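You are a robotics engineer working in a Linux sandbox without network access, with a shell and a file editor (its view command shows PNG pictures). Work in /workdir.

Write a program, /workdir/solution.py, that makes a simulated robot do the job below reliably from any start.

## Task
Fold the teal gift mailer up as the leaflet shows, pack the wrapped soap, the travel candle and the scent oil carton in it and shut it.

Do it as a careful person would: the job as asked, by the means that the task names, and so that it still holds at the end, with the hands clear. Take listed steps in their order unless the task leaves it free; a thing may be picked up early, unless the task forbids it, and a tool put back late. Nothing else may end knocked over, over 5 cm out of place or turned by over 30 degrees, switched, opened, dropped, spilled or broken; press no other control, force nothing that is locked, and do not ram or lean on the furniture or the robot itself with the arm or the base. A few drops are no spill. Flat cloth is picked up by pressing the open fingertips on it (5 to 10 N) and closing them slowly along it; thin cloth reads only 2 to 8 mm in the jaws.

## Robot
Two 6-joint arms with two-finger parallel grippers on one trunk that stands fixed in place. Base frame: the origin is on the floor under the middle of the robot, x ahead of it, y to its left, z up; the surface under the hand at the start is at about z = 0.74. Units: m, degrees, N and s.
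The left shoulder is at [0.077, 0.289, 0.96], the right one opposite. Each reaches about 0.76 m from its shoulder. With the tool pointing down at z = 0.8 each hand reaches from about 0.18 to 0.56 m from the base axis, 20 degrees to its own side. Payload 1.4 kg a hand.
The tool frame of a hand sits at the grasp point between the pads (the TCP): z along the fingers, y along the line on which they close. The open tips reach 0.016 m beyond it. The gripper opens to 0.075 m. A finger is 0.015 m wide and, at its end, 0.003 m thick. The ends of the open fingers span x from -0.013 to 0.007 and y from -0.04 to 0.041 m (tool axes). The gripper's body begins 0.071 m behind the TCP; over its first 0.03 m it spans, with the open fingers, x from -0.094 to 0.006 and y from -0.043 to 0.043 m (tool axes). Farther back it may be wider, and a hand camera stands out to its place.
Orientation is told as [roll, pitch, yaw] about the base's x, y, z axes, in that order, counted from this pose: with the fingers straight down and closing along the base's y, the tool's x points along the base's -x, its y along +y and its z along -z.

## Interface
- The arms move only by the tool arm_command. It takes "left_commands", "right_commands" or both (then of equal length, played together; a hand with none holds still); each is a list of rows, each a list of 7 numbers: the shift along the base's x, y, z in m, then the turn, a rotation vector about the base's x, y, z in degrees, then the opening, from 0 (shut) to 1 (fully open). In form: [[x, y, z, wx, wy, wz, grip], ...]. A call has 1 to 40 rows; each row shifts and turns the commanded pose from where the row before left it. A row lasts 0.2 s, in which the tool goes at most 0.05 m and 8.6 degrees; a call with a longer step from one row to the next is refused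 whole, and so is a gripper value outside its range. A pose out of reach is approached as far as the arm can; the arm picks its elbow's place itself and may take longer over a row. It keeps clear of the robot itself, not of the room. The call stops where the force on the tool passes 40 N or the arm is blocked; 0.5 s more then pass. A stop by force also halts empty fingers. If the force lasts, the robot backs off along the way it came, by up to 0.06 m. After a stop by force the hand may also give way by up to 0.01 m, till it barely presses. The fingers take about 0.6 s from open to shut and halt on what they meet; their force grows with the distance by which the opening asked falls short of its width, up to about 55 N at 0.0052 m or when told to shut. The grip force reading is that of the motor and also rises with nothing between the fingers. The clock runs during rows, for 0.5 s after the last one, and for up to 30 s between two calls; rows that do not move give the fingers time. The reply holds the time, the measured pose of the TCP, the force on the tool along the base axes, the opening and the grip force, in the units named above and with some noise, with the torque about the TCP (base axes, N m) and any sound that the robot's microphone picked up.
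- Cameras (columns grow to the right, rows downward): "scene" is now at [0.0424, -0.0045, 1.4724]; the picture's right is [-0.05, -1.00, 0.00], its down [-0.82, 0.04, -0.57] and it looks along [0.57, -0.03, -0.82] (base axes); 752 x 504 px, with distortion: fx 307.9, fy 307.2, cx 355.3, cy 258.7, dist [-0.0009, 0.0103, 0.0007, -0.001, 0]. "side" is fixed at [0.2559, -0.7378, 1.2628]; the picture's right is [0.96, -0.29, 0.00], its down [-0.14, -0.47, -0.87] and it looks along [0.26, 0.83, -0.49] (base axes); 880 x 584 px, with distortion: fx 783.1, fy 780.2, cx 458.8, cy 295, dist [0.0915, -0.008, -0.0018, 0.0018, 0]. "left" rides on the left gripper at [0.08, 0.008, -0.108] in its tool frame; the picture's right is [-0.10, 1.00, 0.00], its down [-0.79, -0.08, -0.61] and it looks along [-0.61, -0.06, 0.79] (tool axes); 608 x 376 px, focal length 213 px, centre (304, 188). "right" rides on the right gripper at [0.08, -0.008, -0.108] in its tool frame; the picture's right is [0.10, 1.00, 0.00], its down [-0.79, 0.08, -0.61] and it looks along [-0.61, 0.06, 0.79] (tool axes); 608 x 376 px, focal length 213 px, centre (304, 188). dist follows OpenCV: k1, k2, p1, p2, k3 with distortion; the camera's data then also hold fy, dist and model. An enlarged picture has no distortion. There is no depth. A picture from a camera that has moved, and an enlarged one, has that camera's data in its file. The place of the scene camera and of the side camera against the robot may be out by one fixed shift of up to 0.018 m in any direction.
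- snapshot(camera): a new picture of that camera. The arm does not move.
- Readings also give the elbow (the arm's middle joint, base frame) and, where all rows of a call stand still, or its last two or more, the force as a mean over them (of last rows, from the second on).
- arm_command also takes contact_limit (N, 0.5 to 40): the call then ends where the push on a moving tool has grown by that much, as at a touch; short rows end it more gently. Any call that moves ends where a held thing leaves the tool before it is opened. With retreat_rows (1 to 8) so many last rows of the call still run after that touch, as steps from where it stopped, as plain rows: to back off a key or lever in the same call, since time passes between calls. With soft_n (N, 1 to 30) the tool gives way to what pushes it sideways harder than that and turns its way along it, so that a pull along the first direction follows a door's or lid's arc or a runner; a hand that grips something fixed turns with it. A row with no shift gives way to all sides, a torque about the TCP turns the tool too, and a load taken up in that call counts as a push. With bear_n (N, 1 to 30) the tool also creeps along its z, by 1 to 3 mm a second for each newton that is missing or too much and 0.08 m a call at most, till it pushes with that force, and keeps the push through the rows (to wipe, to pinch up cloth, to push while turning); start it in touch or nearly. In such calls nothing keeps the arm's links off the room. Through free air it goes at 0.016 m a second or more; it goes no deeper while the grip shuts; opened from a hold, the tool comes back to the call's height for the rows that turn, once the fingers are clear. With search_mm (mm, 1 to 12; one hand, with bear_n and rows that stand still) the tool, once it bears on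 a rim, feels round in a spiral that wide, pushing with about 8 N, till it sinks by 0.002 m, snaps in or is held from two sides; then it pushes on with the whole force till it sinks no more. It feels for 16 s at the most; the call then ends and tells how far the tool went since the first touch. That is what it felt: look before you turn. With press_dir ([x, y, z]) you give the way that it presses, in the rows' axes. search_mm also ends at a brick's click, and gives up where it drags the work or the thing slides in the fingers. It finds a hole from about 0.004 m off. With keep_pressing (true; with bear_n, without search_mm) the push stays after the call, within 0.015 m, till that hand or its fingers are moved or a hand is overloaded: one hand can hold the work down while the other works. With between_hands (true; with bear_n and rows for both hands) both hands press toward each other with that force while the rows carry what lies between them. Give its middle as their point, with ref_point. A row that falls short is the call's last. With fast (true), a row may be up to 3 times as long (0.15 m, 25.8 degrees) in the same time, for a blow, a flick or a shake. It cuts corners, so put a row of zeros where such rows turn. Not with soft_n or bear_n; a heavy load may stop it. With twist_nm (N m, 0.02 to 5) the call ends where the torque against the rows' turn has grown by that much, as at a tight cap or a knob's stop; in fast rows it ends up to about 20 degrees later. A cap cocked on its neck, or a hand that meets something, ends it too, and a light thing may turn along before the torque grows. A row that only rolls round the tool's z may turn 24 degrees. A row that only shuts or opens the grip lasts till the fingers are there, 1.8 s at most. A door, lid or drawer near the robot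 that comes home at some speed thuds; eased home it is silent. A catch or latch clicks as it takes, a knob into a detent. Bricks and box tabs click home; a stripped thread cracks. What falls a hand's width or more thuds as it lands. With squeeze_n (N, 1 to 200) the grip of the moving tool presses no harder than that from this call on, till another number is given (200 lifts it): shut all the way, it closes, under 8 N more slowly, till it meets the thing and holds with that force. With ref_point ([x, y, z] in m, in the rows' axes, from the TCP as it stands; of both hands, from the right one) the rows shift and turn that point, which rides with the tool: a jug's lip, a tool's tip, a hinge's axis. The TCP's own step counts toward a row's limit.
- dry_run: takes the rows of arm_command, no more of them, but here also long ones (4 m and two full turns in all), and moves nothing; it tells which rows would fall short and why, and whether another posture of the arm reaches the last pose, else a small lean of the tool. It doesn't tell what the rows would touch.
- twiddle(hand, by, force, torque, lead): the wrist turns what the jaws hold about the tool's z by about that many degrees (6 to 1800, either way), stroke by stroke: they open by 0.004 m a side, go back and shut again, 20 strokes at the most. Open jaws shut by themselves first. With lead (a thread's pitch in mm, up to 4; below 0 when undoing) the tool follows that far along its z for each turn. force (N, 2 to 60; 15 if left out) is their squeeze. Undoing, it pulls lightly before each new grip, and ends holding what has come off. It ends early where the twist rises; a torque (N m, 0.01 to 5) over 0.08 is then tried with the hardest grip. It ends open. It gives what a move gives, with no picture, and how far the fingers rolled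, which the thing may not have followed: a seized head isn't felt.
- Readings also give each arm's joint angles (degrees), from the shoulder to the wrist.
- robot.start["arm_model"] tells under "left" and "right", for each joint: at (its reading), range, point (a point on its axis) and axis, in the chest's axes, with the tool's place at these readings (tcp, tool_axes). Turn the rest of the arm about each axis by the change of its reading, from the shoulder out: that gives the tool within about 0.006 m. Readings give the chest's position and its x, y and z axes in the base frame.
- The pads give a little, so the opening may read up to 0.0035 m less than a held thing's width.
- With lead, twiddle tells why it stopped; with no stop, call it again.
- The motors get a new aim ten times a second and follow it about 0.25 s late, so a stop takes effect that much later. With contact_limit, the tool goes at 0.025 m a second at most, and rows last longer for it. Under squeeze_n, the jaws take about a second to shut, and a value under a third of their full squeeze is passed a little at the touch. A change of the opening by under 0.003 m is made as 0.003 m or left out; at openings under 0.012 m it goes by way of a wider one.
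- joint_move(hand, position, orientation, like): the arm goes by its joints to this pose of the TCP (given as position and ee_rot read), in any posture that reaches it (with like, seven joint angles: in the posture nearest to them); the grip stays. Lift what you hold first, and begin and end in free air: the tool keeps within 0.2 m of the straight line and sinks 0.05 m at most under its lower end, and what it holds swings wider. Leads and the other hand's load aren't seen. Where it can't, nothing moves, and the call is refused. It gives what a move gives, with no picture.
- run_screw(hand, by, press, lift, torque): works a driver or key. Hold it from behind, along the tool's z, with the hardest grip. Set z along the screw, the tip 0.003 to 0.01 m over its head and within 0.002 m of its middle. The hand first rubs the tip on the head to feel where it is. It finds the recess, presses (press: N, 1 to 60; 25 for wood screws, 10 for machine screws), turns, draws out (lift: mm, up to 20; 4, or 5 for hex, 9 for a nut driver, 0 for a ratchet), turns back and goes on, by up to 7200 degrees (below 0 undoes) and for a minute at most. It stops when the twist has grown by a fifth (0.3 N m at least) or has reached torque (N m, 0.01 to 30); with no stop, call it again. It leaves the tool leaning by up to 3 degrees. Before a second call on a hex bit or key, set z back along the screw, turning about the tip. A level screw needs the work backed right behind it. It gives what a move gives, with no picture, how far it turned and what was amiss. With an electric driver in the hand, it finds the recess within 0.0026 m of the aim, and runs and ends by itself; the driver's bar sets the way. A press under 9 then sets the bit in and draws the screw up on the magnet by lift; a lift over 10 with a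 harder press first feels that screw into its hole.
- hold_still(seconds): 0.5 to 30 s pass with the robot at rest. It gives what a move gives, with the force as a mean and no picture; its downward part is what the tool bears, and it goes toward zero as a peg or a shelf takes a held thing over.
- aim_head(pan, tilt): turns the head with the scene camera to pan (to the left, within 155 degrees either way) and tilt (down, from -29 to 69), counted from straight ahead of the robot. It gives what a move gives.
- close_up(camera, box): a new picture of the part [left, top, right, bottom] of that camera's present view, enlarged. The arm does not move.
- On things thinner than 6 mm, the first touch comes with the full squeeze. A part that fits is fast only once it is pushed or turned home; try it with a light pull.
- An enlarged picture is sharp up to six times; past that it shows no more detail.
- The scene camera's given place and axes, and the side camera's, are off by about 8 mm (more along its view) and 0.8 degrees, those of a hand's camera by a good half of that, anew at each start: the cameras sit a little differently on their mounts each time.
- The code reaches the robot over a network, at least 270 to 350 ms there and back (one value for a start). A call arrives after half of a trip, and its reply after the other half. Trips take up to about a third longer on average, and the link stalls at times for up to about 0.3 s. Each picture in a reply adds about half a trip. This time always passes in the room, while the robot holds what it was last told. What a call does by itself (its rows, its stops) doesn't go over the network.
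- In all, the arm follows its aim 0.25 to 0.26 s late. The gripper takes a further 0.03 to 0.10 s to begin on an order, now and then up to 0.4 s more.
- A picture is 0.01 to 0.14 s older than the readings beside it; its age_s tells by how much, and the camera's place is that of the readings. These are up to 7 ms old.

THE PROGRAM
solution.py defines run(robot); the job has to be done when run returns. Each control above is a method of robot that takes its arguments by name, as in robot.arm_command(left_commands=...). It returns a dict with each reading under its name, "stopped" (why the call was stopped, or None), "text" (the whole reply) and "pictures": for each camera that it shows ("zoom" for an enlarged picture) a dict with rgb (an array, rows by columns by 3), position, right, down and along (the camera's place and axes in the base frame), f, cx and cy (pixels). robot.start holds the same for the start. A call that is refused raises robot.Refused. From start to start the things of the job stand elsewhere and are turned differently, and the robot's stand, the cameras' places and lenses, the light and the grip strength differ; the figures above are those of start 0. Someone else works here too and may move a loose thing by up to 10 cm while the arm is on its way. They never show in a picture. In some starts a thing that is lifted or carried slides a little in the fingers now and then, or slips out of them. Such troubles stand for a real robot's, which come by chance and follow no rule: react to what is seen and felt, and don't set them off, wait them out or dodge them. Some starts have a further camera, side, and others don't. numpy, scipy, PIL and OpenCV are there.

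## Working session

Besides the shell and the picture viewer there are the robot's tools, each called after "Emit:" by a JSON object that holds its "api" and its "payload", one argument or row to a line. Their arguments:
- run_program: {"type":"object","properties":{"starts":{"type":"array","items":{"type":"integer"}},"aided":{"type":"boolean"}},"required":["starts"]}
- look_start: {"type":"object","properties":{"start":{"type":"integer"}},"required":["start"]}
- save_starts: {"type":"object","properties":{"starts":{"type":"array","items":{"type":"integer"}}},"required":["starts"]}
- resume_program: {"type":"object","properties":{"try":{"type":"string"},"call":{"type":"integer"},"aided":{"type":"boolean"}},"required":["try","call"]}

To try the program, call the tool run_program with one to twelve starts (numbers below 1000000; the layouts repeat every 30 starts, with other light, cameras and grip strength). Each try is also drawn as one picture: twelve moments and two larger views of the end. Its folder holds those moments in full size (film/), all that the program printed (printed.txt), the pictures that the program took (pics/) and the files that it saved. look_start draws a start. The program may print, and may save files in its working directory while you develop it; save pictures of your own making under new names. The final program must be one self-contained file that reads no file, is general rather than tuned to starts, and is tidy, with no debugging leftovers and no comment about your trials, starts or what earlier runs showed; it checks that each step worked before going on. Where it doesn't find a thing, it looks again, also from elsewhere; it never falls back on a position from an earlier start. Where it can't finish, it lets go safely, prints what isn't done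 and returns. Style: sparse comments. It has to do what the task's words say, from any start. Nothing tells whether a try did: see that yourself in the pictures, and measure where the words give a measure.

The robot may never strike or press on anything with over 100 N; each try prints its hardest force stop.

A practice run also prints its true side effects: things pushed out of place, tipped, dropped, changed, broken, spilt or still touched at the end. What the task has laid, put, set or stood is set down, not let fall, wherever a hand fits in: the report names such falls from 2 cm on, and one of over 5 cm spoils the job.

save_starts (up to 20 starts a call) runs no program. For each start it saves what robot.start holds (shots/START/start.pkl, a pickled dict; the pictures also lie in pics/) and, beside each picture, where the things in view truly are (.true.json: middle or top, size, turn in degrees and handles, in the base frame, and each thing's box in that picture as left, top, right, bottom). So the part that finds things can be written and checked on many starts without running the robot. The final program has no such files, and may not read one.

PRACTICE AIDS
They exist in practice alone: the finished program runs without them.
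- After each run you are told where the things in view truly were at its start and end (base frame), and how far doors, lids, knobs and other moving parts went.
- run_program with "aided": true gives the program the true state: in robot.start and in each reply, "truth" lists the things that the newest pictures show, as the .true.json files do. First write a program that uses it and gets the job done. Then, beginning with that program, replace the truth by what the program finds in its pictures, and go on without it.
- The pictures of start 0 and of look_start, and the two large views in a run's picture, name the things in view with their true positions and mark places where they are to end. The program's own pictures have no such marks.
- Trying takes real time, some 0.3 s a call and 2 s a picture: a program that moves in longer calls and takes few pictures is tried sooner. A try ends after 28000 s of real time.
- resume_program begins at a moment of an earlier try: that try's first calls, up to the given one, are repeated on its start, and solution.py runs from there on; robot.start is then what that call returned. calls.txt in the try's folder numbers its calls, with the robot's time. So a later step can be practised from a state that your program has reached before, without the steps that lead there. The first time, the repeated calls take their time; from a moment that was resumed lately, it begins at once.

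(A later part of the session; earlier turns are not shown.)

```bash
cd /workdir && ls && wc -l src/*.py && cat mk.sh r.sh fin.sh
```

```text
__pycache__
an1.py
arm1.py
arm2.py
arm3.py
cam.py
camfit.pkl
ed.py
fin.sh
geo1.py
geo2.py
geo3.py
grid.pkl
last.sh
lay.py
mk.sh
mock.py
mont.py
off.py
p.sh
pics
r.sh
runs
s.py
shots
solution.py
src
src_ctx5
src_ctx9
start0
t1.py
t10.py
t11.py
t12.py
t13.py
t14.py
t15.py
t16.py
t16b.py
t17.py
t18.py
t19.py
t2.py
t20.py
t3.py
t4.py
t5.py
t6.py
t7.py
t8.py
t9.py
t_cal.py
tg.py
tips1.py
tl.py
top.py
tv.py
vl.py
    66 src/a.py
   234 src/b.py
    77 src/base0.py
   124 src/c.py
   268 src/d.py
   136 src/dev.py
    70 src/e.py
   188 src/f.py
   208 src/g.py
   297 src/h.py
   225 src/i.py
   153 src/j.py
   116 src/k.py
    46 src/kin0.py
  2208 total
cd /workdir; cat $(ls src/?.py) src/dev.py - > solution.py; python3 -m py_compile solution.py && echo built
# usage: sh r.sh TRY CKNAME 'python statements before work' 'steps'
sh mk.sh <<F
def run(robot):
    j=resume(robot,Job,'$1','$2')
    $3
    try: j.look(j.mailer); ${4:-j.work(j.folding_steps); j.work(j.packing_steps); j.work(j.closing_steps)}
    except GiveUp as e: print('GIVEUP',e)
    except Stop: return
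    dev_end(j)
F
cd /workdir; cat src/?.py | grep -v '# dev$' | sed 's/except Halted as why:$/except Halted:/' | python3 -c "
import sys,re
s=sys.stdin.read(); s=re.sub(r'\n+(# -{20,})',r'\n\n\n\1',s); print(s.rstrip())" > solution.py; python3 -m py_compile solution.py && echo final built; python3 -m pyflakes solution.py 2>/dev/null
```

```bash
cd /workdir && cat src/a.py src/b.py
```

```text
"""Fold the gift mailer, pack the three goods and shut it.

Lengths are in mm, angles in degrees, forces in N. The mailer's own frame has its origin on
the table under the middle of the base, X toward the lid and Y to the left.
"""
import copy
import re
from collections import Counter

import cv2
import numpy as np
from scipy.ndimage import map_coordinates
from scipy.optimize import lsq_linear
from scipy.spatial.transform import Rotation

TABLE = 740.0
LEFT, RIGHT = 1, -1
SIDES = (LEFT, RIGHT)
NAME = {LEFT: 'left', RIGHT: 'right'}
EX, EY, EZ = np.eye(3)
DOWN = np.diag([-1.0, 1.0, -1.0])


class GiveUp(Exception):
    """The job cannot be carried on."""


class Halted(Exception):
    """A step did not go as planned and has to be begun again."""


def vec(*values):
    return np.array(values, float)


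def sin(angle):
    return np.sin(np.radians(angle))


def cos(angle):
    return np.cos(np.radians(angle))


def unit(v):
    return np.asarray(v, float) / np.linalg.norm(v)


def wrap(angle, period=360):
    return (angle + period / 2) % period - period / 2


def turn(axis, angle):
    """Rotation matrix about a unit axis."""
    x, y, z = axis
    k = np.array([[0, -z, y], [z, 0, -x], [-y, x, 0]])
    return np.eye(3) + sin(angle) * k + (1 - cos(angle)) * k @ k


def from_rotvec(v):
    return Rotation.from_rotvec(v, degrees=True).as_matrix()


def to_rotvec(rot):
    return Rotation.from_matrix(rot).as_rotvec(degrees=True)


# ---------------------------------------------------------------- arms

JOINTS = [0, 1, 3, 4, 5, 6]
STIFFNESS = np.radians([80e3, 80e3, 80e3, 10e3, 10e3, 10e3])  # N mm per degree
FRICTION = vec(400, 600, 600, 80, 80, 80)  # N mm
GIVE = 0.08  # how much the links yield under load, as a share of what the motors show
STRAIGHT_ELBOW = 30
TIP = vec(-2.5, 0, 16)  # middle of the fingers' end, in the tool frame
FULL_GAP = 75.0
# Boxes round the gripper's body, the wrist, the camera's stalk and the camera, from the fingertip in tool axes.
BULK = np.array([[(-94, -43, -115), (10, 43, -72)], [(-80, -38, -270), (-4, 38, -115)],
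                 [(9, -10, -140), (80, 10, -112)], [(74, -24, -160), (115, 24, -120)]])


class Arm:
    """Kinematics of one arm: as the motors read it, and as it truly stands."""

    def __init__(self, start, side):
        model = start['arm_model'][NAME[side]]
        chest = np.array(start['chest position'])
        self.side = side
        self.zero = np.array(model['at'])[JOINTS]
        self.range = np.array(model['range'])[JOINTS]
        self.limits = np.maximum(self.range.T + [[2], [-2]], vec(-180, -180, STRAIGHT_ELBOW, -180, -180, -180))
        self.points = 1e3 * (np.array(model['point'])[JOINTS] + chest)
        self.axes = [unit(a) for a in np.array(model['axis'])[JOINTS]]
        self.tcp = 1e3 * (np.array(model['tcp']) + chest)
        self.tool = Rotation.from_matrix(np.array(model['tool_axes']).T).as_matrix()
        self.offsets, self.shift = np.zeros(6), np.zeros(3)
        self.lens_turn, self.lens_shift = np.zeros(3), np.zeros(3)

    def read(self, q):
        """Fingertip, tool axes, Jacobian (per degree) and joint places for these joint angles."""
        rot, move, axes, points = np.eye(3), np.zeros(3), [], []
        for axis, point, angle in zip(self.axes, self.points, q - self.zero):
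            axes.append(rot @ axis)
            points.append(rot @ point + move)
            step = turn(axis, angle)
            move = move + rot @ (point - step @ point)
            rot = rot @ step
        axes, points = np.array(axes), np.array(points)
        tip = rot @ (self.tcp + self.tool @ TIP) + move
        jacobian = np.vstack([np.radians(np.cross(axes, tip - points).T), axes.T])
        return tip, rot @ self.tool, jacobian, points

    def true(self, q):
        tip, rot, jacobian, points = self.read(q + self.offsets)
        return tip + self.shift, rot, jacobian, points + self.shift

    def solve(self, model, tip, rot, q, limits=None):
        """Joint angles for a pose. Where they would pass their limits, the hand leans to keep its tip in place."""
        low, high = self.range.T if limits is None else limits
        q = np.clip(q, low, high)
        for _ in range(30):
            at, axes, jacobian, _ = model(q)
            turns = vec(0.3, 0.15, 0.3)[:, None] * rot.T
            jacobian = np.vstack([jacobian[:3], turns @ jacobian[3:], 0.02 * np.eye(6)])
            error = np.r_[tip - at, turns @ to_rotvec(rot @ axes.T), np.zeros(6)]
            step = np.linalg.lstsq(jacobian, error, rcond=None)[0]
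            if (q + step < low).any() or (q + step > high).any():
                step = lsq_linear(jacobian, error, (low - q, high - q), method='bvls').x
            q = q + step * min(1, 25 / (abs(step).max() + 1e-9))
            if abs(step).max() < 0.01:
                break
        return q

    def guess(self, tip):
        out = tip - self.points[0]
        swing = -self.side * np.degrees(np.arctan2(out[1], out[0]))
        return vec(swing, 35, 90, 40, 90, swing)

    def nearest(self, tip, rot):
        return self.read(self.solve(self.read, tip, rot, self.guess(tip), self.limits))[:2]

    def yielding(self, q, way):
        jacobian = self.true(q)[2]
        return (1 + GIVE) * (np.degrees(jacobian[:3].T) @ way.force + jacobian[3:].T @ way.moment) / STIFFNESS

    def aim(self, way):
        """The joint angles at a waypoint, and those to command so that the hand exerts its load there."""
        q = self.solve(self.true, way.tip, way.rot, self.guess(way.tip), self.limits)
        q = self.solve(self.true, way.tip, way.rot, q, self.limits - self.yielding(q, way))
        return q, np.clip(q + self.yielding(q, way), *self.limits)

    def margin(self, way, obstacles=np.zeros((1, 3))):
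        """How comfortably a waypoint is reached, roughly in degrees; negative if it is not."""
        q, told = self.aim(way)
        tip, rot, _, _ = self.true(q)
        miss = np.linalg.norm(np.r_[tip - way.tip, to_rotvec(rot @ way.rot.T)])
        near = ((obstacles - tip) @ rot)[:, None]
        room = np.maximum(BULK[:, 0] - near, near - BULK[:, 1]).max(2).min()
        tip, rot, _, points = self.read(told)
        body = [tip + rot @ p for p in ([105, 0, -140], [-42, 0, -110], [-42, 0, -210])] + [points[3]]
        slab = min(max(p[0] - 140, p[2] - 880) - r for p, r in zip(body, (25, 65, 40, 45)))
        pole = min(np.hypot(*p[:2]) for p in body) - 130
        return min(abs(told - self.limits).min() - miss, slab / 2, pole / 2, room / 1.5)


class Way:
    """A waypoint: true fingertip place, tool axes, finger gap, and the load to exert there."""

    def __init__(self, tip, rot, gap=0.0, force=(0, 0, 0), moment=(0, 0, 0)):
        self.tip, self.rot, self.gap = np.array(tip, float), rot, gap
        self.force, self.moment = np.array(force, float), np.array(moment, float)

    def but(self, shift=0.0, **changes):
        return Way(**{**vars(self), 'tip': self.tip + shift, **changes})


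def difference(start, end):
    """The shift of the TCP and the turn that lead from one pose to another."""
    return np.r_[end[0] - start[0] - (end[1] - start[1]) @ TIP, to_rotvec(end[1] @ start[1].T)]


def between(start, end, share):
    return start[0] + share * (end[0] - start[0]), from_rotvec(share * to_rotvec(end[1] @ start[1].T)) @ start[1]


class Hands:
    """Moves both hands by true poses, and keeps track of what the robot was told."""

    carrying, clicks = False, 0

    def __init__(self, robot):
        self.robot = robot
        self.state = dict(robot.start)
        self.arms = {s: Arm(robot.start, s) for s in SIDES}
        self.told = {s: self.reading(s) for s in SIDES}
        self.gaps = {s: self.gap(s) for s in SIDES}
        self.trims = {s: 1 for s in SIDES}
        self.goals = {}

    def note(self, reply):
        self.state.update(reply)
        self.clicks += str(reply.get('heard')).count('click')
        return reply

    def reading(self, side):
        rot = Rotation.from_euler('xyz', self.state[NAME[side] + '_ee_rot'], degrees=True).as_matrix() @ DOWN
        return 1e3 * np.array(self.state[NAME[side] + '_position']) + rot @ TIP, rot

    def gap(self, side):
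        return min(FULL_GAP, 1e3 * self.state[NAME[side] + '_finger_gap'])

    def joints(self, side):
        arm = self.arms[side]
        return arm.solve(arm.read, *self.reading(side), np.array(self.state[NAME[side] + '_joint angles'])[JOINTS])

    def lag(self, side):
        arm, q = self.arms[side], self.joints(side)
        return q, arm.solve(arm.read, *self.told[side], q) - q

    def pose(self, side):
        q, lag = self.lag(side)
        return self.arms[side].true(q - GIVE * lag)[:2]

    def tip(self, side):
        return self.pose(side)[0]

    def force(self, side):
        """What the fingertip exerts, from how far the soft joints lag behind their aim."""
        q, lag = self.lag(side)
        lever = np.degrees(self.arms[side].true(q)[2][:3].T)
        return np.linalg.lstsq(lever / FRICTION[:, None], STIFFNESS * lag / FRICTION, rcond=None)[0]

    def rows(self, paths, step):
        """The commanded poses and gaps, row by row, each with the number of its waypoint."""
        def longest(pairs, step, angle):
            steps = np.array([difference(a, b) for a, b in pairs]).reshape(-1, 2, 3)
            return (np.linalg.norm(steps, axis=2) / [step, angle]).max()

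        rows, poses = [], dict(self.told)
        for leg in range(max(map(len, paths.values()))):
            ways = {s: path[min(leg, len(path) - 1)] for s, path in paths.items()}
            ends = {s: self.arms[s].read(self.arms[s].aim(way)[1])[:2] for s, way in ways.items()}
            least = int(longest([(poses[s], ends[s]) for s in paths], step, 8)) + 1
            for count in range(least, 4 * least + 4):
                lines = {s: [poses[s]] + [self.arms[s].nearest(*between(poses[s], ends[s], k / count))
                                          for k in range(1, count)] + [ends[s]] for s in paths}
                if longest([pair for line in lines.values() for pair in zip(line, line[1:])], 49, 8.5) < 1:
                    break
            else:
                raise Halted('there is no smooth way')
            rows += [(leg, {s: (lines[s][k + 1], np.clip(ways[s].gap, 0, FULL_GAP)) for s in paths}) for k in range(count)]
            poses.update(ends)
        return rows

    def play(self, rows, **options):
        """One call of the robot. Returns how many rows were done, and why it ended early if it did."""
        sides, commands = list(rows[0][1]), {}
        poses = {s: [self.told[s]] + [row[s][0] for _, row in rows] for s in sides}
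        for s in sides:
            commands[NAME[s] + '_commands'] = [
                [*(difference(a, b) / [1e3, 1e3, 1e3, 1, 1, 1]).tolist(), float(row[s][1] / FULL_GAP)]
                for a, b, (_, row) in zip(poses[s], poses[s][1:], rows)]
        idle = {s: self.reading(s) for s in SIDES if s not in sides}
        try:
            reply = self.note(self.robot.arm_command(**commands, **options))
        except self.robot.Refused as why:
            raise Halted(f'refused: {why}')
        short = {s: why for s in sides for key, why in reply.items() if key.startswith(NAME[s] + ' hand out of reach')}
        trouble = reply['stopped'] or ' '.join(short.values())
        numbers = re.findall(r'row (\d+)', trouble)
        done = min([int(n) for n in numbers] + [len(rows)])
        for s in sides:
            self.told[s], self.gaps[s] = rows[done - 1][1][s]
        for s, why in short.items():
            length = np.linalg.norm(difference(*poses[s][done - 1:done + 1])[:3])
            lack = 1e3 * float((re.findall(r'short by ([\d.]+) m', why) or [0])[0])
            self.told[s], self.trims[s] = between(*poses[s][done - 1:done + 1], max(0, 1 - lack / (length + 0.1))), 0
        for s in SIDES if reply['stopped'] else ():
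            self.told[s], self.trims[s] = idle.get(s) or self.reading(s), 0
        return done, trouble

    def move(self, paths, step=35.0, rest=0, **options):
        """Play a path (or one waypoint) for each hand named."""
        paths = {s: p if isinstance(p, list) else [p] for s, p in paths.items()}
        self.goals.update({s: path[-1] for s, path in paths.items()})
        rows = self.rows(paths, step)
        rows += rows[-1:] * rest
        for first in range(0, len(rows), 40):
            done, trouble = self.play(rows[first:first + 40], **options)
            if 'left the tool' in trouble and not self.carrying:
                # Card sliding out of open jaws stops the call and takes the load off both hands.
                leg = rows[first + done - 1][0]
                return self.move({s: paths.get(s, [])[leg:] or self.goals[s] for s in self.goals}, step, rest, **options)
            if trouble:
                raise Halted(trouble)

    def trim(self, side):
        """With the hand at rest in free air, correct the record of what it was told."""
        self.trims[side] += 1
        self.told[side] = between(self.told[side], self.reading(side), max(1 / self.trims[side], 0.1))
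```

```bash
cd /workdir && cat src/c.py src/d.py src/e.py
```

```text
# ---------------------------------------------------------------- the mailer

CARD = 2.5
ROLL = {'outer': 90, 'top': 80, 'inner': 100}  # the creases of a finished side wall
MOST = {'front': 108, 'back': 108, 'lid': 92, 'tuck': 90}  # how far creases can stand when left alone


class Panel:
    """A rigid piece of the blank. Its outline is given flat, and it folds up about its crease."""

    def __init__(self, parent, crease, outward, outline, creased, holes=()):
        self.parent = parent
        self.crease = vec(*crease, CARD / 2)
        self.outward = vec(*outward, 0)
        self.axis = np.cross(self.outward, EZ)
        outline = np.array(outline, float)
        hull = cv2.convexHull(outline.astype('float32'))[:, 0].astype(float)
        sides = np.roll(hull, -1, 0) - hull
        self.normals = sides[:, ::-1] * [1, -1] / np.linalg.norm(sides, axis=1)[:, None]
        self.limits = (self.normals * hull).sum(1)
        self.outline = np.c_[outline, np.full(len(outline), CARD / 2)]
        marks = []
        for loop, sign in [(outline, 1)] + [(np.array(h, float), -1) for h in holes]:
            sign *= np.sign(cv2.contourArea(loop.astype('float32'), True))
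            for i, (a, b) in enumerate(zip(loop, np.roll(loop, -1, 0))):
                length = np.linalg.norm(b - a)
                normal = sign * (b - a)[::-1] * [1, -1] / length
                count = int(length / 5) if length > 6 else 0
                cut = loop is not outline or i not in creased
                marks += [[*(a + (b - a) * (k + 0.5) / count), CARD / 2, *normal, 0, cut] for k in range(count)]
        self.marks = np.array(marks).reshape(-1, 7)
        self.spread = np.vstack([k * self.marks[::2, :3] + (1 - k) * self.outline.mean(0) for k in (1, 0.65, 0.3)])


def both_halves(half):
    return half + [(x, -y) for x, y in half[::-1]]


def make_panels():
    slots = [[(a * 17, b * 84.7), (a * 39.7, b * 84.7), (a * 39.7, b * 89.4), (a * 17, b * 89.4)]
             for a in (1, -1) for b in (1, -1)]
    panels = {
        'base': Panel(None, (0, 0), (1, 0), both_halves([(-54.1, 93.3), (54.1, 93.3)]), range(4), slots),
        'front': Panel('base', (-54.1, 0), (-1, 0), both_halves(
            [(-54.1, 91.1), (-108.7, 91.1), (-108.7, 10.8), (-103.3, 9.4), (-98.6, 3.5)]), (0, 8, 9)),
        'back': Panel('base', (54.1, 0), (1, 0), both_halves([(54.1, 91.1), (109.3, 91.1)]), range(4)),
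        'lid': Panel('back', (108.7, 0), (1, 0), both_halves([(107.7, 83), (213.5, 83)]), range(4)),
        'tuck': Panel('lid', (212.3, 0), (1, 0), both_halves(
            [(212.3, 77.6), (239, 77.6), (248, 75.8), (255.3, 71), (260, 63.7), (261.8, 55)]), (11,))}
    ear = [(57.3, 89.8), (57.3, 136.3), (61, 140.2), (91.2, 140.2), (105.3, 115), (107, 89.8)]
    for side in SIDES:
        for name, parent, crease, outline, creased in (
                ('front ear', 'front', 89.8, [(-x, y) for x, y in ear], (5,)),
                ('back ear', 'back', 89.8, ear, (5,)),
                ('outer', 'base', 93.3, [(55.3, 93.3), (55.3, 149.5), (-55.3, 149.5), (-55.3, 93.3)], (1, 3)),
                ('top', ('outer', side), 148.2, [(51, 147.1), (51, 156.3), (-51, 156.3), (-51, 147.1)], (1, 3)),
                ('inner', ('top', side), 155.1, [
                    (51, 155.1), (48.4, 208.8), (38.5, 208.8), (17.5, 208.8), (-17.5, 208.8), (-38.5, 208.8),
                    (-48.4, 208.8), (-51, 155.1)], (2, 4, 7)),
                ('wing', 'lid', 81.7, [
                    (111.3, 81.7), (112.5, 90), (116, 97), (121.5, 104.5), (130, 112.5), (141.5, 120),
                    (155.3, 128.3), (190.6, 128.3), (206.7, 81.7)], (8,))):
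            panels[name, side] = Panel(
                parent, (0, side * crease), (0, side), [(x, side * y) for x, y in outline], creased)
    return panels


PANELS = make_panels()


class Mailer:
    """Where the mailer lies (x, y, heading) and how far each crease is folded."""

    def __init__(self, place, angles=None):
        self.place = np.array(place, float)
        self.angles = dict(angles or {name: 0.0 for name in PANELS})

    def folded(self, changes):
        return Mailer(self.place, {**self.angles, **changes})

    @property
    def rot(self):
        return turn(EZ, self.place[2])

    def at(self, *point):
        return vec(*self.place[:2], TABLE) + self.rot @ vec(*point)

    def way(self, *direction):
        return self.rot @ vec(*direction)

    def local(self, point):
        return (point - self.at(0, 0, 0)) @ self.rot

    def frames(self):
        """For each panel, the rotation and shift that take its flat outline into the room."""
        frames = {'base': (self.rot, self.at(0, 0, 0))}
        for name, panel in PANELS.items():
            if panel.parent:
                rot, shift = frames[panel.parent]
                fold = turn(panel.axis, self.angles[name])
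                frames[name] = rot @ fold, shift + rot @ (panel.crease - fold @ panel.crease)
        return frames

    def corners(self):
        return [PANELS[name].outline @ rot.T + shift for name, (rot, shift) in self.frames().items()]

    def surface(self):
        return np.vstack([PANELS[name].spread @ rot.T + shift for name, (rot, shift) in self.frames().items()])

    def exposed(self):
        """The panels whose edges are not covered by others."""
        covered = [(ear, s) for s in SIDES if self.rolled(s) > 250 for ear in ('front ear', 'back ear')]
        return [name for name in PANELS if name not in covered + ['base'] * bool(self.angles['front'] > 60)]

    def rolled(self, side):
        """The angle of a side's inner wall against the table."""
        return sum(self.angles[name, side] for name in ROLL)


def carried_by(name):
    """A panel and all that hangs on it."""
    return [name] + [n for child, p in PANELS.items() if p.parent == name for n in carried_by(child)]


# ---------------------------------------------------------------- pictures

MAP_CORNER, CELL = vec(-300, -700), 4


class View:
    """A picture with its camera."""

    def __init__(self, picture):
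        self.rgb = picture['rgb'].astype('float32')
        self.rot = Rotation.from_matrix(np.c_[picture['right'], picture['down'], picture['along']]).as_matrix()
        self.eye = 1e3 * np.array(picture['position'])
        self.f, self.centre = picture['f'], vec(picture['cx'], picture['cy'])
        self.size = vec(*self.rgb.shape[1::-1])
        red, green, blue = self.colours = cv2.GaussianBlur(self.rgb, (0, 0), 0.8).transpose(2, 0, 1)
        self.teal = ((green + blue) / 2 - red > 0.2 * green + 3) & (green > 0.8 * blue)
        wood = (red > green) & (green > 1.1 * blue) & (red > np.percentile(red, 70))
        # This mix of colours is zero both on the table and on the card's dark cut edges.
        self.card = green - red * (np.median(green[wood] / red[wood]) if wood.sum() > 100 else 0.82)

    def tint(self):
        """Red over green, green over blue and brightness: as logarithms, and against those of the table."""
        red, green, blue = self.colours + 2
        tint = np.log(np.stack([red / green, green / blue, green], -1))
        wood = (red > green) & (green > 1.1 * blue) & (red < 250)
        return tint - np.median(tint[wood & (red >= np.median(red[wood]))], 0) if wood.any() else tint

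    def rays(self, pixels):
        """A point on the line of sight of each pixel."""
        return self.eye + np.c_[pixels - self.centre, np.full(len(pixels), self.f)] @ self.rot.T

    def project(self, points):
        seen = (points - self.eye) @ self.rot
        return self.centre + self.f * seen[..., :2] / np.maximum(seen[..., 2:], 1e-3)

    def shows(self, pixels, border=3):
        return ((pixels > border) & (pixels < self.size - 1 - border)).all(-1)

    def from_above(self, image, height=TABLE):
        """An image in this view as a map of a level plane: rows run along x, columns along y."""
        x, y = np.meshgrid(*(np.arange(a, a + 1400, CELL) for a in MAP_CORNER), indexing='ij')
        grid = self.project(np.stack([x, y, np.full(x.shape, height)], -1)).astype('float32')
        return cv2.remap(image.astype('float32'), grid, None, cv2.INTER_LINEAR)

    def onto(self, points, height=TABLE):
        """Where on a level plane these points seem to be."""
        return self.eye + (points - self.eye) * (height - self.eye[2]) / (points[..., 2:] - self.eye[2])


def filled(polygons, size):
    image = np.zeros(size, 'uint8')
    for corners in polygons:
        cv2.fillPoly(image, [np.round(16 * corners).astype('int32')], 1, shift=4)
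    return image


def silhouette(mailer, view):
    return filled([view.project(c) for c in mailer.corners() if ((c - view.eye) @ view.rot[:, 2]).min() > 15],
                  view.teal.shape)


def sample(image, pixels, order=1):
    return map_coordinates(image, [pixels[..., 1], pixels[..., 0]], order=order, mode='nearest')


def first_hits(frames, eye, points):
    """For the rays from the eye through the points: how far along (1 at the point) each panel is met."""
    hits = np.full((len(PANELS), len(points)), np.inf)
    for row, (name, panel) in zip(hits, PANELS.items()):
        rot, shift = frames[name]
        origin, rays = (eye - shift) @ rot, (points - eye) @ rot
        share = (CARD / 2 - origin[2]) / np.where(abs(rays[:, 2]) < 1e-9, 1e-9, rays[:, 2])
        inside = ((origin[:2] + share[:, None] * rays[:, :2]) @ panel.normals.T < panel.limits).all(1)
        row[inside & (share > 0)] = share[inside & (share > 0)]
    return hits


def outline_marks(mailer, view):
    """Points on those panel edges that should show, with the direction off the card in the picture."""
    frames, order = mailer.frames(), list(PANELS)
    points, outs, faces, cuts, owners = [], [], [], [], []
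    for name in mailer.exposed():
        (rot, shift), marks = frames[name], PANELS[name].marks
        middle = marks[:, :3] @ rot.T + shift
        face = np.sign((view.eye - middle) @ rot[:, 2])[:, None] * rot[:, 2]
        points.append(middle + face * CARD / 2)
        outs.append(marks[:, 3:6] @ rot.T)
        faces.append(face)
        cuts.append(marks[:, 6] > 0)
        owners.append(np.full(len(marks), order.index(name)))
    points, outs, faces, cuts, owners = map(np.concatenate, (points, outs, faces, cuts, owners))
    pixels = view.project(points)
    along = view.project(points + 0.1 * np.cross(faces, outs)) - pixels
    normals = along[:, ::-1] * [1, -1] / (np.linalg.norm(along, axis=1)[:, None] + 1e-12)
    spread = ((view.project(points + 0.1 * outs) - pixels) * normals).sum(1) * 10
    normals *= np.sign(spread)[:, None]
    rim = ((view.project(points - CARD * faces) - pixels) * normals).sum(1)
    depth = (points - view.eye) @ view.rot[:, 2]
    hidden = first_hits(frames, view.eye, points)
    hidden[owners, np.arange(len(points))] = np.inf
    beyond = points + np.c_[normals, np.zeros(len(points))] @ view.rot.T * np.maximum(2.5, 2 * depth / view.f)[:, None]
    bare = np.isinf(first_hits(frames, view.eye, beyond)).all(0)
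    keep = (view.shows(pixels) & (depth > 30) & (hidden.min(0) > 1 - 1 / np.maximum(depth, 1))
            & (abs(spread) * depth / view.f > 0.12) & (bare | cuts & (rim > 0.6)))
    return points[keep], pixels[keep], normals[keep], owners[keep]


def edge_strength(view, pixels, normals, offsets):
    """How sharply the card ends at each offset (in pixels, half a pixel apart) from each mark."""
    steps = np.arange(offsets[0] - 1.5, offsets[-1] + 1.1, 0.5)
    places = pixels[:, None] + steps[:, None] * normals[:, None]
    card = sample(view.card, places)
    return (card[:, 1:-4] - card[:, 5:]) / (abs(card[:, :-5]) + 15) * sample(view.teal, places[:, :-5], 0), card


def match_edges(view, pixels, normals, reach):
    """For each mark, how far off the card's edge is found, and whether it is found at all."""
    offsets = np.arange(-reach - 0.5, reach + 0.6, 0.5)
    strength, card = edge_strength(view, pixels, normals, offsets)
    drop = (card[:, 1:-4] - card[:, 5:]) * (strength > 0.1)
    best = np.argmax(drop * np.exp(-0.4 * (offsets / reach) ** 2), 1)
    found = (best > 0) & (best < len(offsets) - 1)
    rows, best = np.arange(len(best)), np.clip(best, 1, len(offsets) - 2)
    a, b, c = (drop[rows, best + k] for k in (-1, 0, 1))
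    fine = np.clip(0.5 * (a - c) / np.minimum(a - 2 * b + c, -1e-6), -1, 1)
    return offsets[best] + 0.5 * fine, found & (strength[rows, best] > 0.14)


def fit_edges(mailer, view, reaches, camera=None, place=None, creases=None):
    """Draw the model onto the card's edges. The arguments give the leeway of the camera (degrees, mm),
    of the mailer's place and of the creases. Returns the share and the number of marks that fit."""
    creases, order = creases or {}, list(PANELS)
    leeway = np.r_[np.repeat(camera or (), 3), place or (), list(creases.values())]
    moved = np.zeros(len(leeway))
    for reach in reaches:
        points, pixels, normals, owners = outline_marks(mailer, view)
        if len(points) < 10:
            return 0.0, 0
        misses, found = match_edges(view, pixels, normals, reach)
        seen = (points - view.eye) @ view.rot
        pull = np.c_[normals, -(normals * seen[:, :2]).sum(1) / seen[:, 2]] * view.f / seen[:, 2:] @ view.rot.T
        columns, frames = [], mailer.frames()
        if camera:
            columns += [*-np.radians(np.cross(points - view.eye, pull)).T, *-pull.T]
        if place:
            columns += [*pull.T[:2], np.radians(np.cross(points - mailer.at(0, 0, 0), pull)[:, 2])]
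        for name in creases:
            (rot, shift), panel = frames[name], PANELS[name]
            lever = np.cross(points - (rot @ panel.crease + shift), pull) @ rot @ panel.axis
            columns.append(np.radians(lever) * np.isin(owners, [order.index(n) for n in carried_by(name)]))
        jacobian, step = np.array(columns).T, np.zeros(len(leeway))
        prior = (max(0.7, reach / 3) / leeway) ** 2
        for _ in range(5):
            weights = found / (1 + ((misses - jacobian @ step) / max(0.6, reach / 5)) ** 2)
            step = np.linalg.solve(jacobian.T @ (jacobian * weights[:, None]) + np.diag(prior),
                                   jacobian.T @ (weights * misses) - prior * moved)
        good = found & (abs(misses - jacobian @ step) < 1.2)
        moved += step
        if camera:
            view.rot, view.eye, step = from_rotvec(step[:3]) @ view.rot, view.eye + step[3:6], step[6:]
        if place:
            mailer.place, step = mailer.place + step[:3], step[3:]
        for name, change in zip(creases, step):
            mailer.angles[name] = min(mailer.angles[name] + change, MOST.get(name, 130))
    return good.mean(), int(good.sum())


def agreement(mailer, view):
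    """How well the model explains a picture, and which panels have edges that are not where they should be."""
    _, pixels, normals, owners = outline_marks(mailer, view)
    misses, found = match_edges(view, pixels, normals, 2)
    good = found & (abs(misses) < 1.5)
    area = (silhouette(mailer, view) != view.teal).sum() * (np.linalg.norm(mailer.at(0, 0, 0) - view.eye) / view.f) ** 2
    amiss = [name for i, name in enumerate(PANELS) if good[owners == i].sum() < max(0.6 * (owners == i).sum(), 5 * (name[0] == 'wing'))]
    return good.sum() - 0.5 * (~good).sum() - area / 40, amiss


def read_creases(mailer, view, creases):
    """Fit the mailer's place and creases to a picture, searching for panels that are not where expected."""
    def settled(start, reaches, names):
        fit_edges(start, view, reaches, place=(3, 3, 1.5), creases={name: 8 for name in names})
        return start

    def merit(m):
        return agreement(m, view)[0] - sum(min(abs(m.angles[n] - expected[n]), 30) for n in creases) / 15

    expected, shifted = mailer.angles, find_mailer(view, mailer, range(-9, 10, 3), 45)[0]
    mailer = max((settled(m.folded({}), [14, 9, 5, 3, 2], creases) for m in (mailer, shifted)), key=merit)
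    for name in creases:
        group = [n for n in carried_by(name) if n in creases]
        if set(agreement(mailer, view)[1]) & set(carried_by(name)):
            starts = [{name: angle} for angle in range(-30 * (len(group) == 1), MOST.get(name, 121), 12)]
            if name[0] == 'outer':
                starts += [{(n, name[1]): k * angle for n, angle in ROLL.items()} for k in np.arange(0, 1.01, 0.1)]
            mailer = max([mailer] + [settled(mailer.folded(s), [14, 7, 3], group) for s in starts], key=merit)
    return settled(mailer, [4, 2, 2], creases)


def read_lid(mailer, view):
    """The angles of lid and tuck flap in a hand's picture from aside."""
    def settled(lid, tuck):
        shape, seen = mailer.folded({'lid': lid, 'tuck': tuck}), copy.copy(view)
        fit_edges(shape, seen, [10, 8, 5, 3, 2], camera=(0.7, 3), creases={'lid': 3, **({'tuck': 8} if tuck < 80 else {})})
        return agreement(shape, seen)[0], shape.angles['lid'], shape.angles['tuck']

    starts = [(90, 88), (84, 92), (77, 99), (70, 107)] + [(lid, 60) for lid in range(6, 75, 8)]
    return max(settled(*start) for start in starts)[1:]


def find_mailer(view, mailer, turns, reach):
    """The rough place of the mailer in its present shape, and how well that shape fits there."""
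    teal, best = view.from_above(view.teal), (-1, None)
    cells = MAP_CORNER + CELL * (np.indices(np.array(teal.shape) - 160).transpose(1, 2, 0) + 80)
    near = (np.linalg.norm(cells - mailer.place[:2], axis=2) < reach).astype('uint8')
    for change in turns:
        turned = Mailer(mailer.place + change * EZ, mailer.angles)
        shape = filled([(view.onto(c) - turned.at(0, 0, 0))[:, 1::-1] / CELL + 80 for c in turned.corners()], (161, 161))
        weights = ((2.0 * shape - cv2.dilate(shape, np.ones((11, 11)))) / shape.sum()).astype('float32')
        _, score, _, (column, row) = cv2.minMaxLoc(cv2.matchTemplate(teal, weights, cv2.TM_CCORR), near)
        best = max(best, (score, (*cells[row, column], wrap(turned.place[2]))))
    return Mailer(best[1], mailer.angles), best[0]


class Table:
    """Where the table's front edge is, and how much bare table there is around each point."""

    def __init__(self, view, mailer):
        rgb = cv2.GaussianBlur(view.from_above(view.rgb), (0, 0), 0.7) + 1
        own = cv2.dilate(view.from_above(silhouette(mailer, view)), np.ones((5, 5))) > 0.1
        near = cv2.dilate(own.astype('uint8'), np.ones((41, 41))) > 0
        ratio = np.log(rgb / np.median(rgb[near & ~own & (rgb[..., 0] > 1.35 * rgb[..., 2])], 0))
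        bare = own | (np.ptp(ratio, axis=2) < 0.22) & (ratio.mean(2) > -0.5)
        bare = cv2.morphologyEx(bare.astype('uint8'), cv2.MORPH_CLOSE, np.ones((3, 3)))
        row, column = ((mailer.place[:2] - MAP_CORNER) / CELL).astype(int)
        edge = row - np.argmax(bare[row::-1, max(0, column - 70):column + 50].mean(1) < 0.45)
        bare[:edge + 7] = 1
        self.edge = MAP_CORNER[0] + CELL * edge
        self.room = CELL * cv2.distanceTransform(bare, cv2.DIST_L2, 5)

    def clearance(self, points):
        return sample(self.room, (points[:, 1::-1] - MAP_CORNER[::-1]) / CELL).min()


def slide_onto_card(mailer, view, reach=60):
    """Turn a camera that is some degrees out till the model roughly covers the card in its picture."""
    shape = silhouette(mailer, view)
    lit = view.rgb.max(2) > 0.4 * np.percentile(view.rgb, 80)
    evidence = np.pad(np.where(view.teal, 1, -1.0 * lit).astype('float32'), reach)
    spot = cv2.minMaxLoc(cv2.matchTemplate(evidence, shape.astype('float32') - 0.5, cv2.TM_CCORR))[3]
    right, down = np.degrees((vec(*spot) - reach) / view.f)
    view.rot = view.rot @ from_rotvec([down, -right, 0])


def find_fingertip(rgb, pixel, reach=26):
    """The top of the dark finger whose tip is expected near this pixel."""
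    left, top = np.round(pixel - reach).astype(int)
    patch = cv2.resize(rgb[top:top + 2 * reach + 12, left:left + 2 * reach].max(2), None, fx=4, fy=4)
    dark = patch < (np.percentile(patch[-40:], 8) + np.median(patch[:40])) / 2
    count, labels, stats, _ = cv2.connectedComponentsWithStats(dark.astype('uint8'))
    if count < 2:
        return None
    rows, columns = np.nonzero(labels == 1 + np.argmax(stats[1:, 4]))
    near = rows < rows.min() + 6
    if rows.min() == 0 or np.ptp(columns[near]) > 40:
        return None
    return vec(left, top) + (vec(columns[near].mean(), rows.min() - 0.5) + 0.5) / 4 - 0.5


# ---------------------------------------------------------------- calibration

FINGER_CORNER = vec(6.5, 2.0, 16) - TIP  # the corner of a finger that its camera sees uppermost


class Sighting:
    """One picture of the flat blank from a hand, with the arm's readings."""

    def __init__(self, picture, q, reading, gap):
        self.view, self.q, self.gap = View(picture), q, gap
        tip, rot = reading
        self.lens = rot.T @ self.view.rot, (self.view.eye - tip) @ rot

    def mount(self, arm):
        return self.lens[0] @ from_rotvec(arm.lens_turn), self.lens[1] + arm.lens_shift

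    def expected(self, arm):
        (tip, rot, _, _), (lens_rot, lens_at) = arm.true(self.q), self.mount(arm)
        return rot @ lens_rot, tip + rot @ lens_at

    def fingertip(self, arm, sign):
        lens_rot, lens_at = self.mount(arm)
        seen = (FINGER_CORNER * [1, sign, 1] + sign * self.gap / 2 * EY - lens_at) @ lens_rot
        return self.view.centre + self.view.f * seen[:2] / seen[2]

    def misfit(self, arm):
        rot, eye = self.expected(arm)
        tip_in_camera = -self.lens[1] @ self.lens[0]
        return np.r_[to_rotvec(self.view.rot @ rot.T) / 0.15,
                     (self.view.eye - eye + (self.view.rot - rot) @ tip_in_camera) / 0.7]


def fit_arm(arm, sightings, fingertips=()):
    """Joint offsets, base shift and camera mount that explain the pictures. Returns the misfit of each."""
    leeway = np.r_[1.5, 0.7, 0.7, 3, 3, 3, [15] * 3, [0.5] * 3, [5] * 3]

    def misfits(x):
        arm.offsets, arm.shift, arm.lens_turn, arm.lens_shift = np.split(x * leeway, [6, 9, 12])
        return np.concatenate([s.misfit(arm) for s in sightings] + [x] + [
            (s.fingertip(arm, sign) - pixel) / 0.3 for s, sign, pixel in fingertips])

    x = np.r_[arm.offsets, arm.shift, arm.lens_turn, arm.lens_shift] / leeway
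    for tolerance in (1e3, 10, 3, 3):
        errors = misfits(x)
        jacobian = np.array([(misfits(x + 1e-4 * e) - errors) / 1e-4 for e in np.eye(len(x))]).T
        weights = (1 + (errors / tolerance) ** 2) ** -0.5
        x = x - np.linalg.lstsq(jacobian * weights[:, None], errors * weights, rcond=None)[0]
    misfits(x)
    return [abs(s.misfit(arm)).max() for s in sightings]


def find_fingertips(arm, sightings):
    found = []
    for signs, group in (((0,), [s for s in sightings if s.gap < 3]), (SIDES, [s for s in sightings if s.gap > 70])):
        if len(group) > 1:
            rgb = np.max([s.view.rgb for s in group], 0)
            found += [(group[0], sign, find_fingertip(rgb, group[0].fingertip(arm, sign))) for sign in signs]
    return [f for f in found if f[2] is not None]


def locate_camera(arm, sighting, mailer, rough):
    """Find the hand's camera against the blank; False if the picture does not tell."""
    view = sighting.view
    view.rot, view.eye = sighting.expected(arm)
    if rough:
        slide_onto_card(mailer, view)
    share, count = fit_edges(mailer, view, [20, 20, 16, 12, 8, 6, 4, 3, 2, 2], camera=(3, 15))
    return share > 0.4 and count > 90
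```

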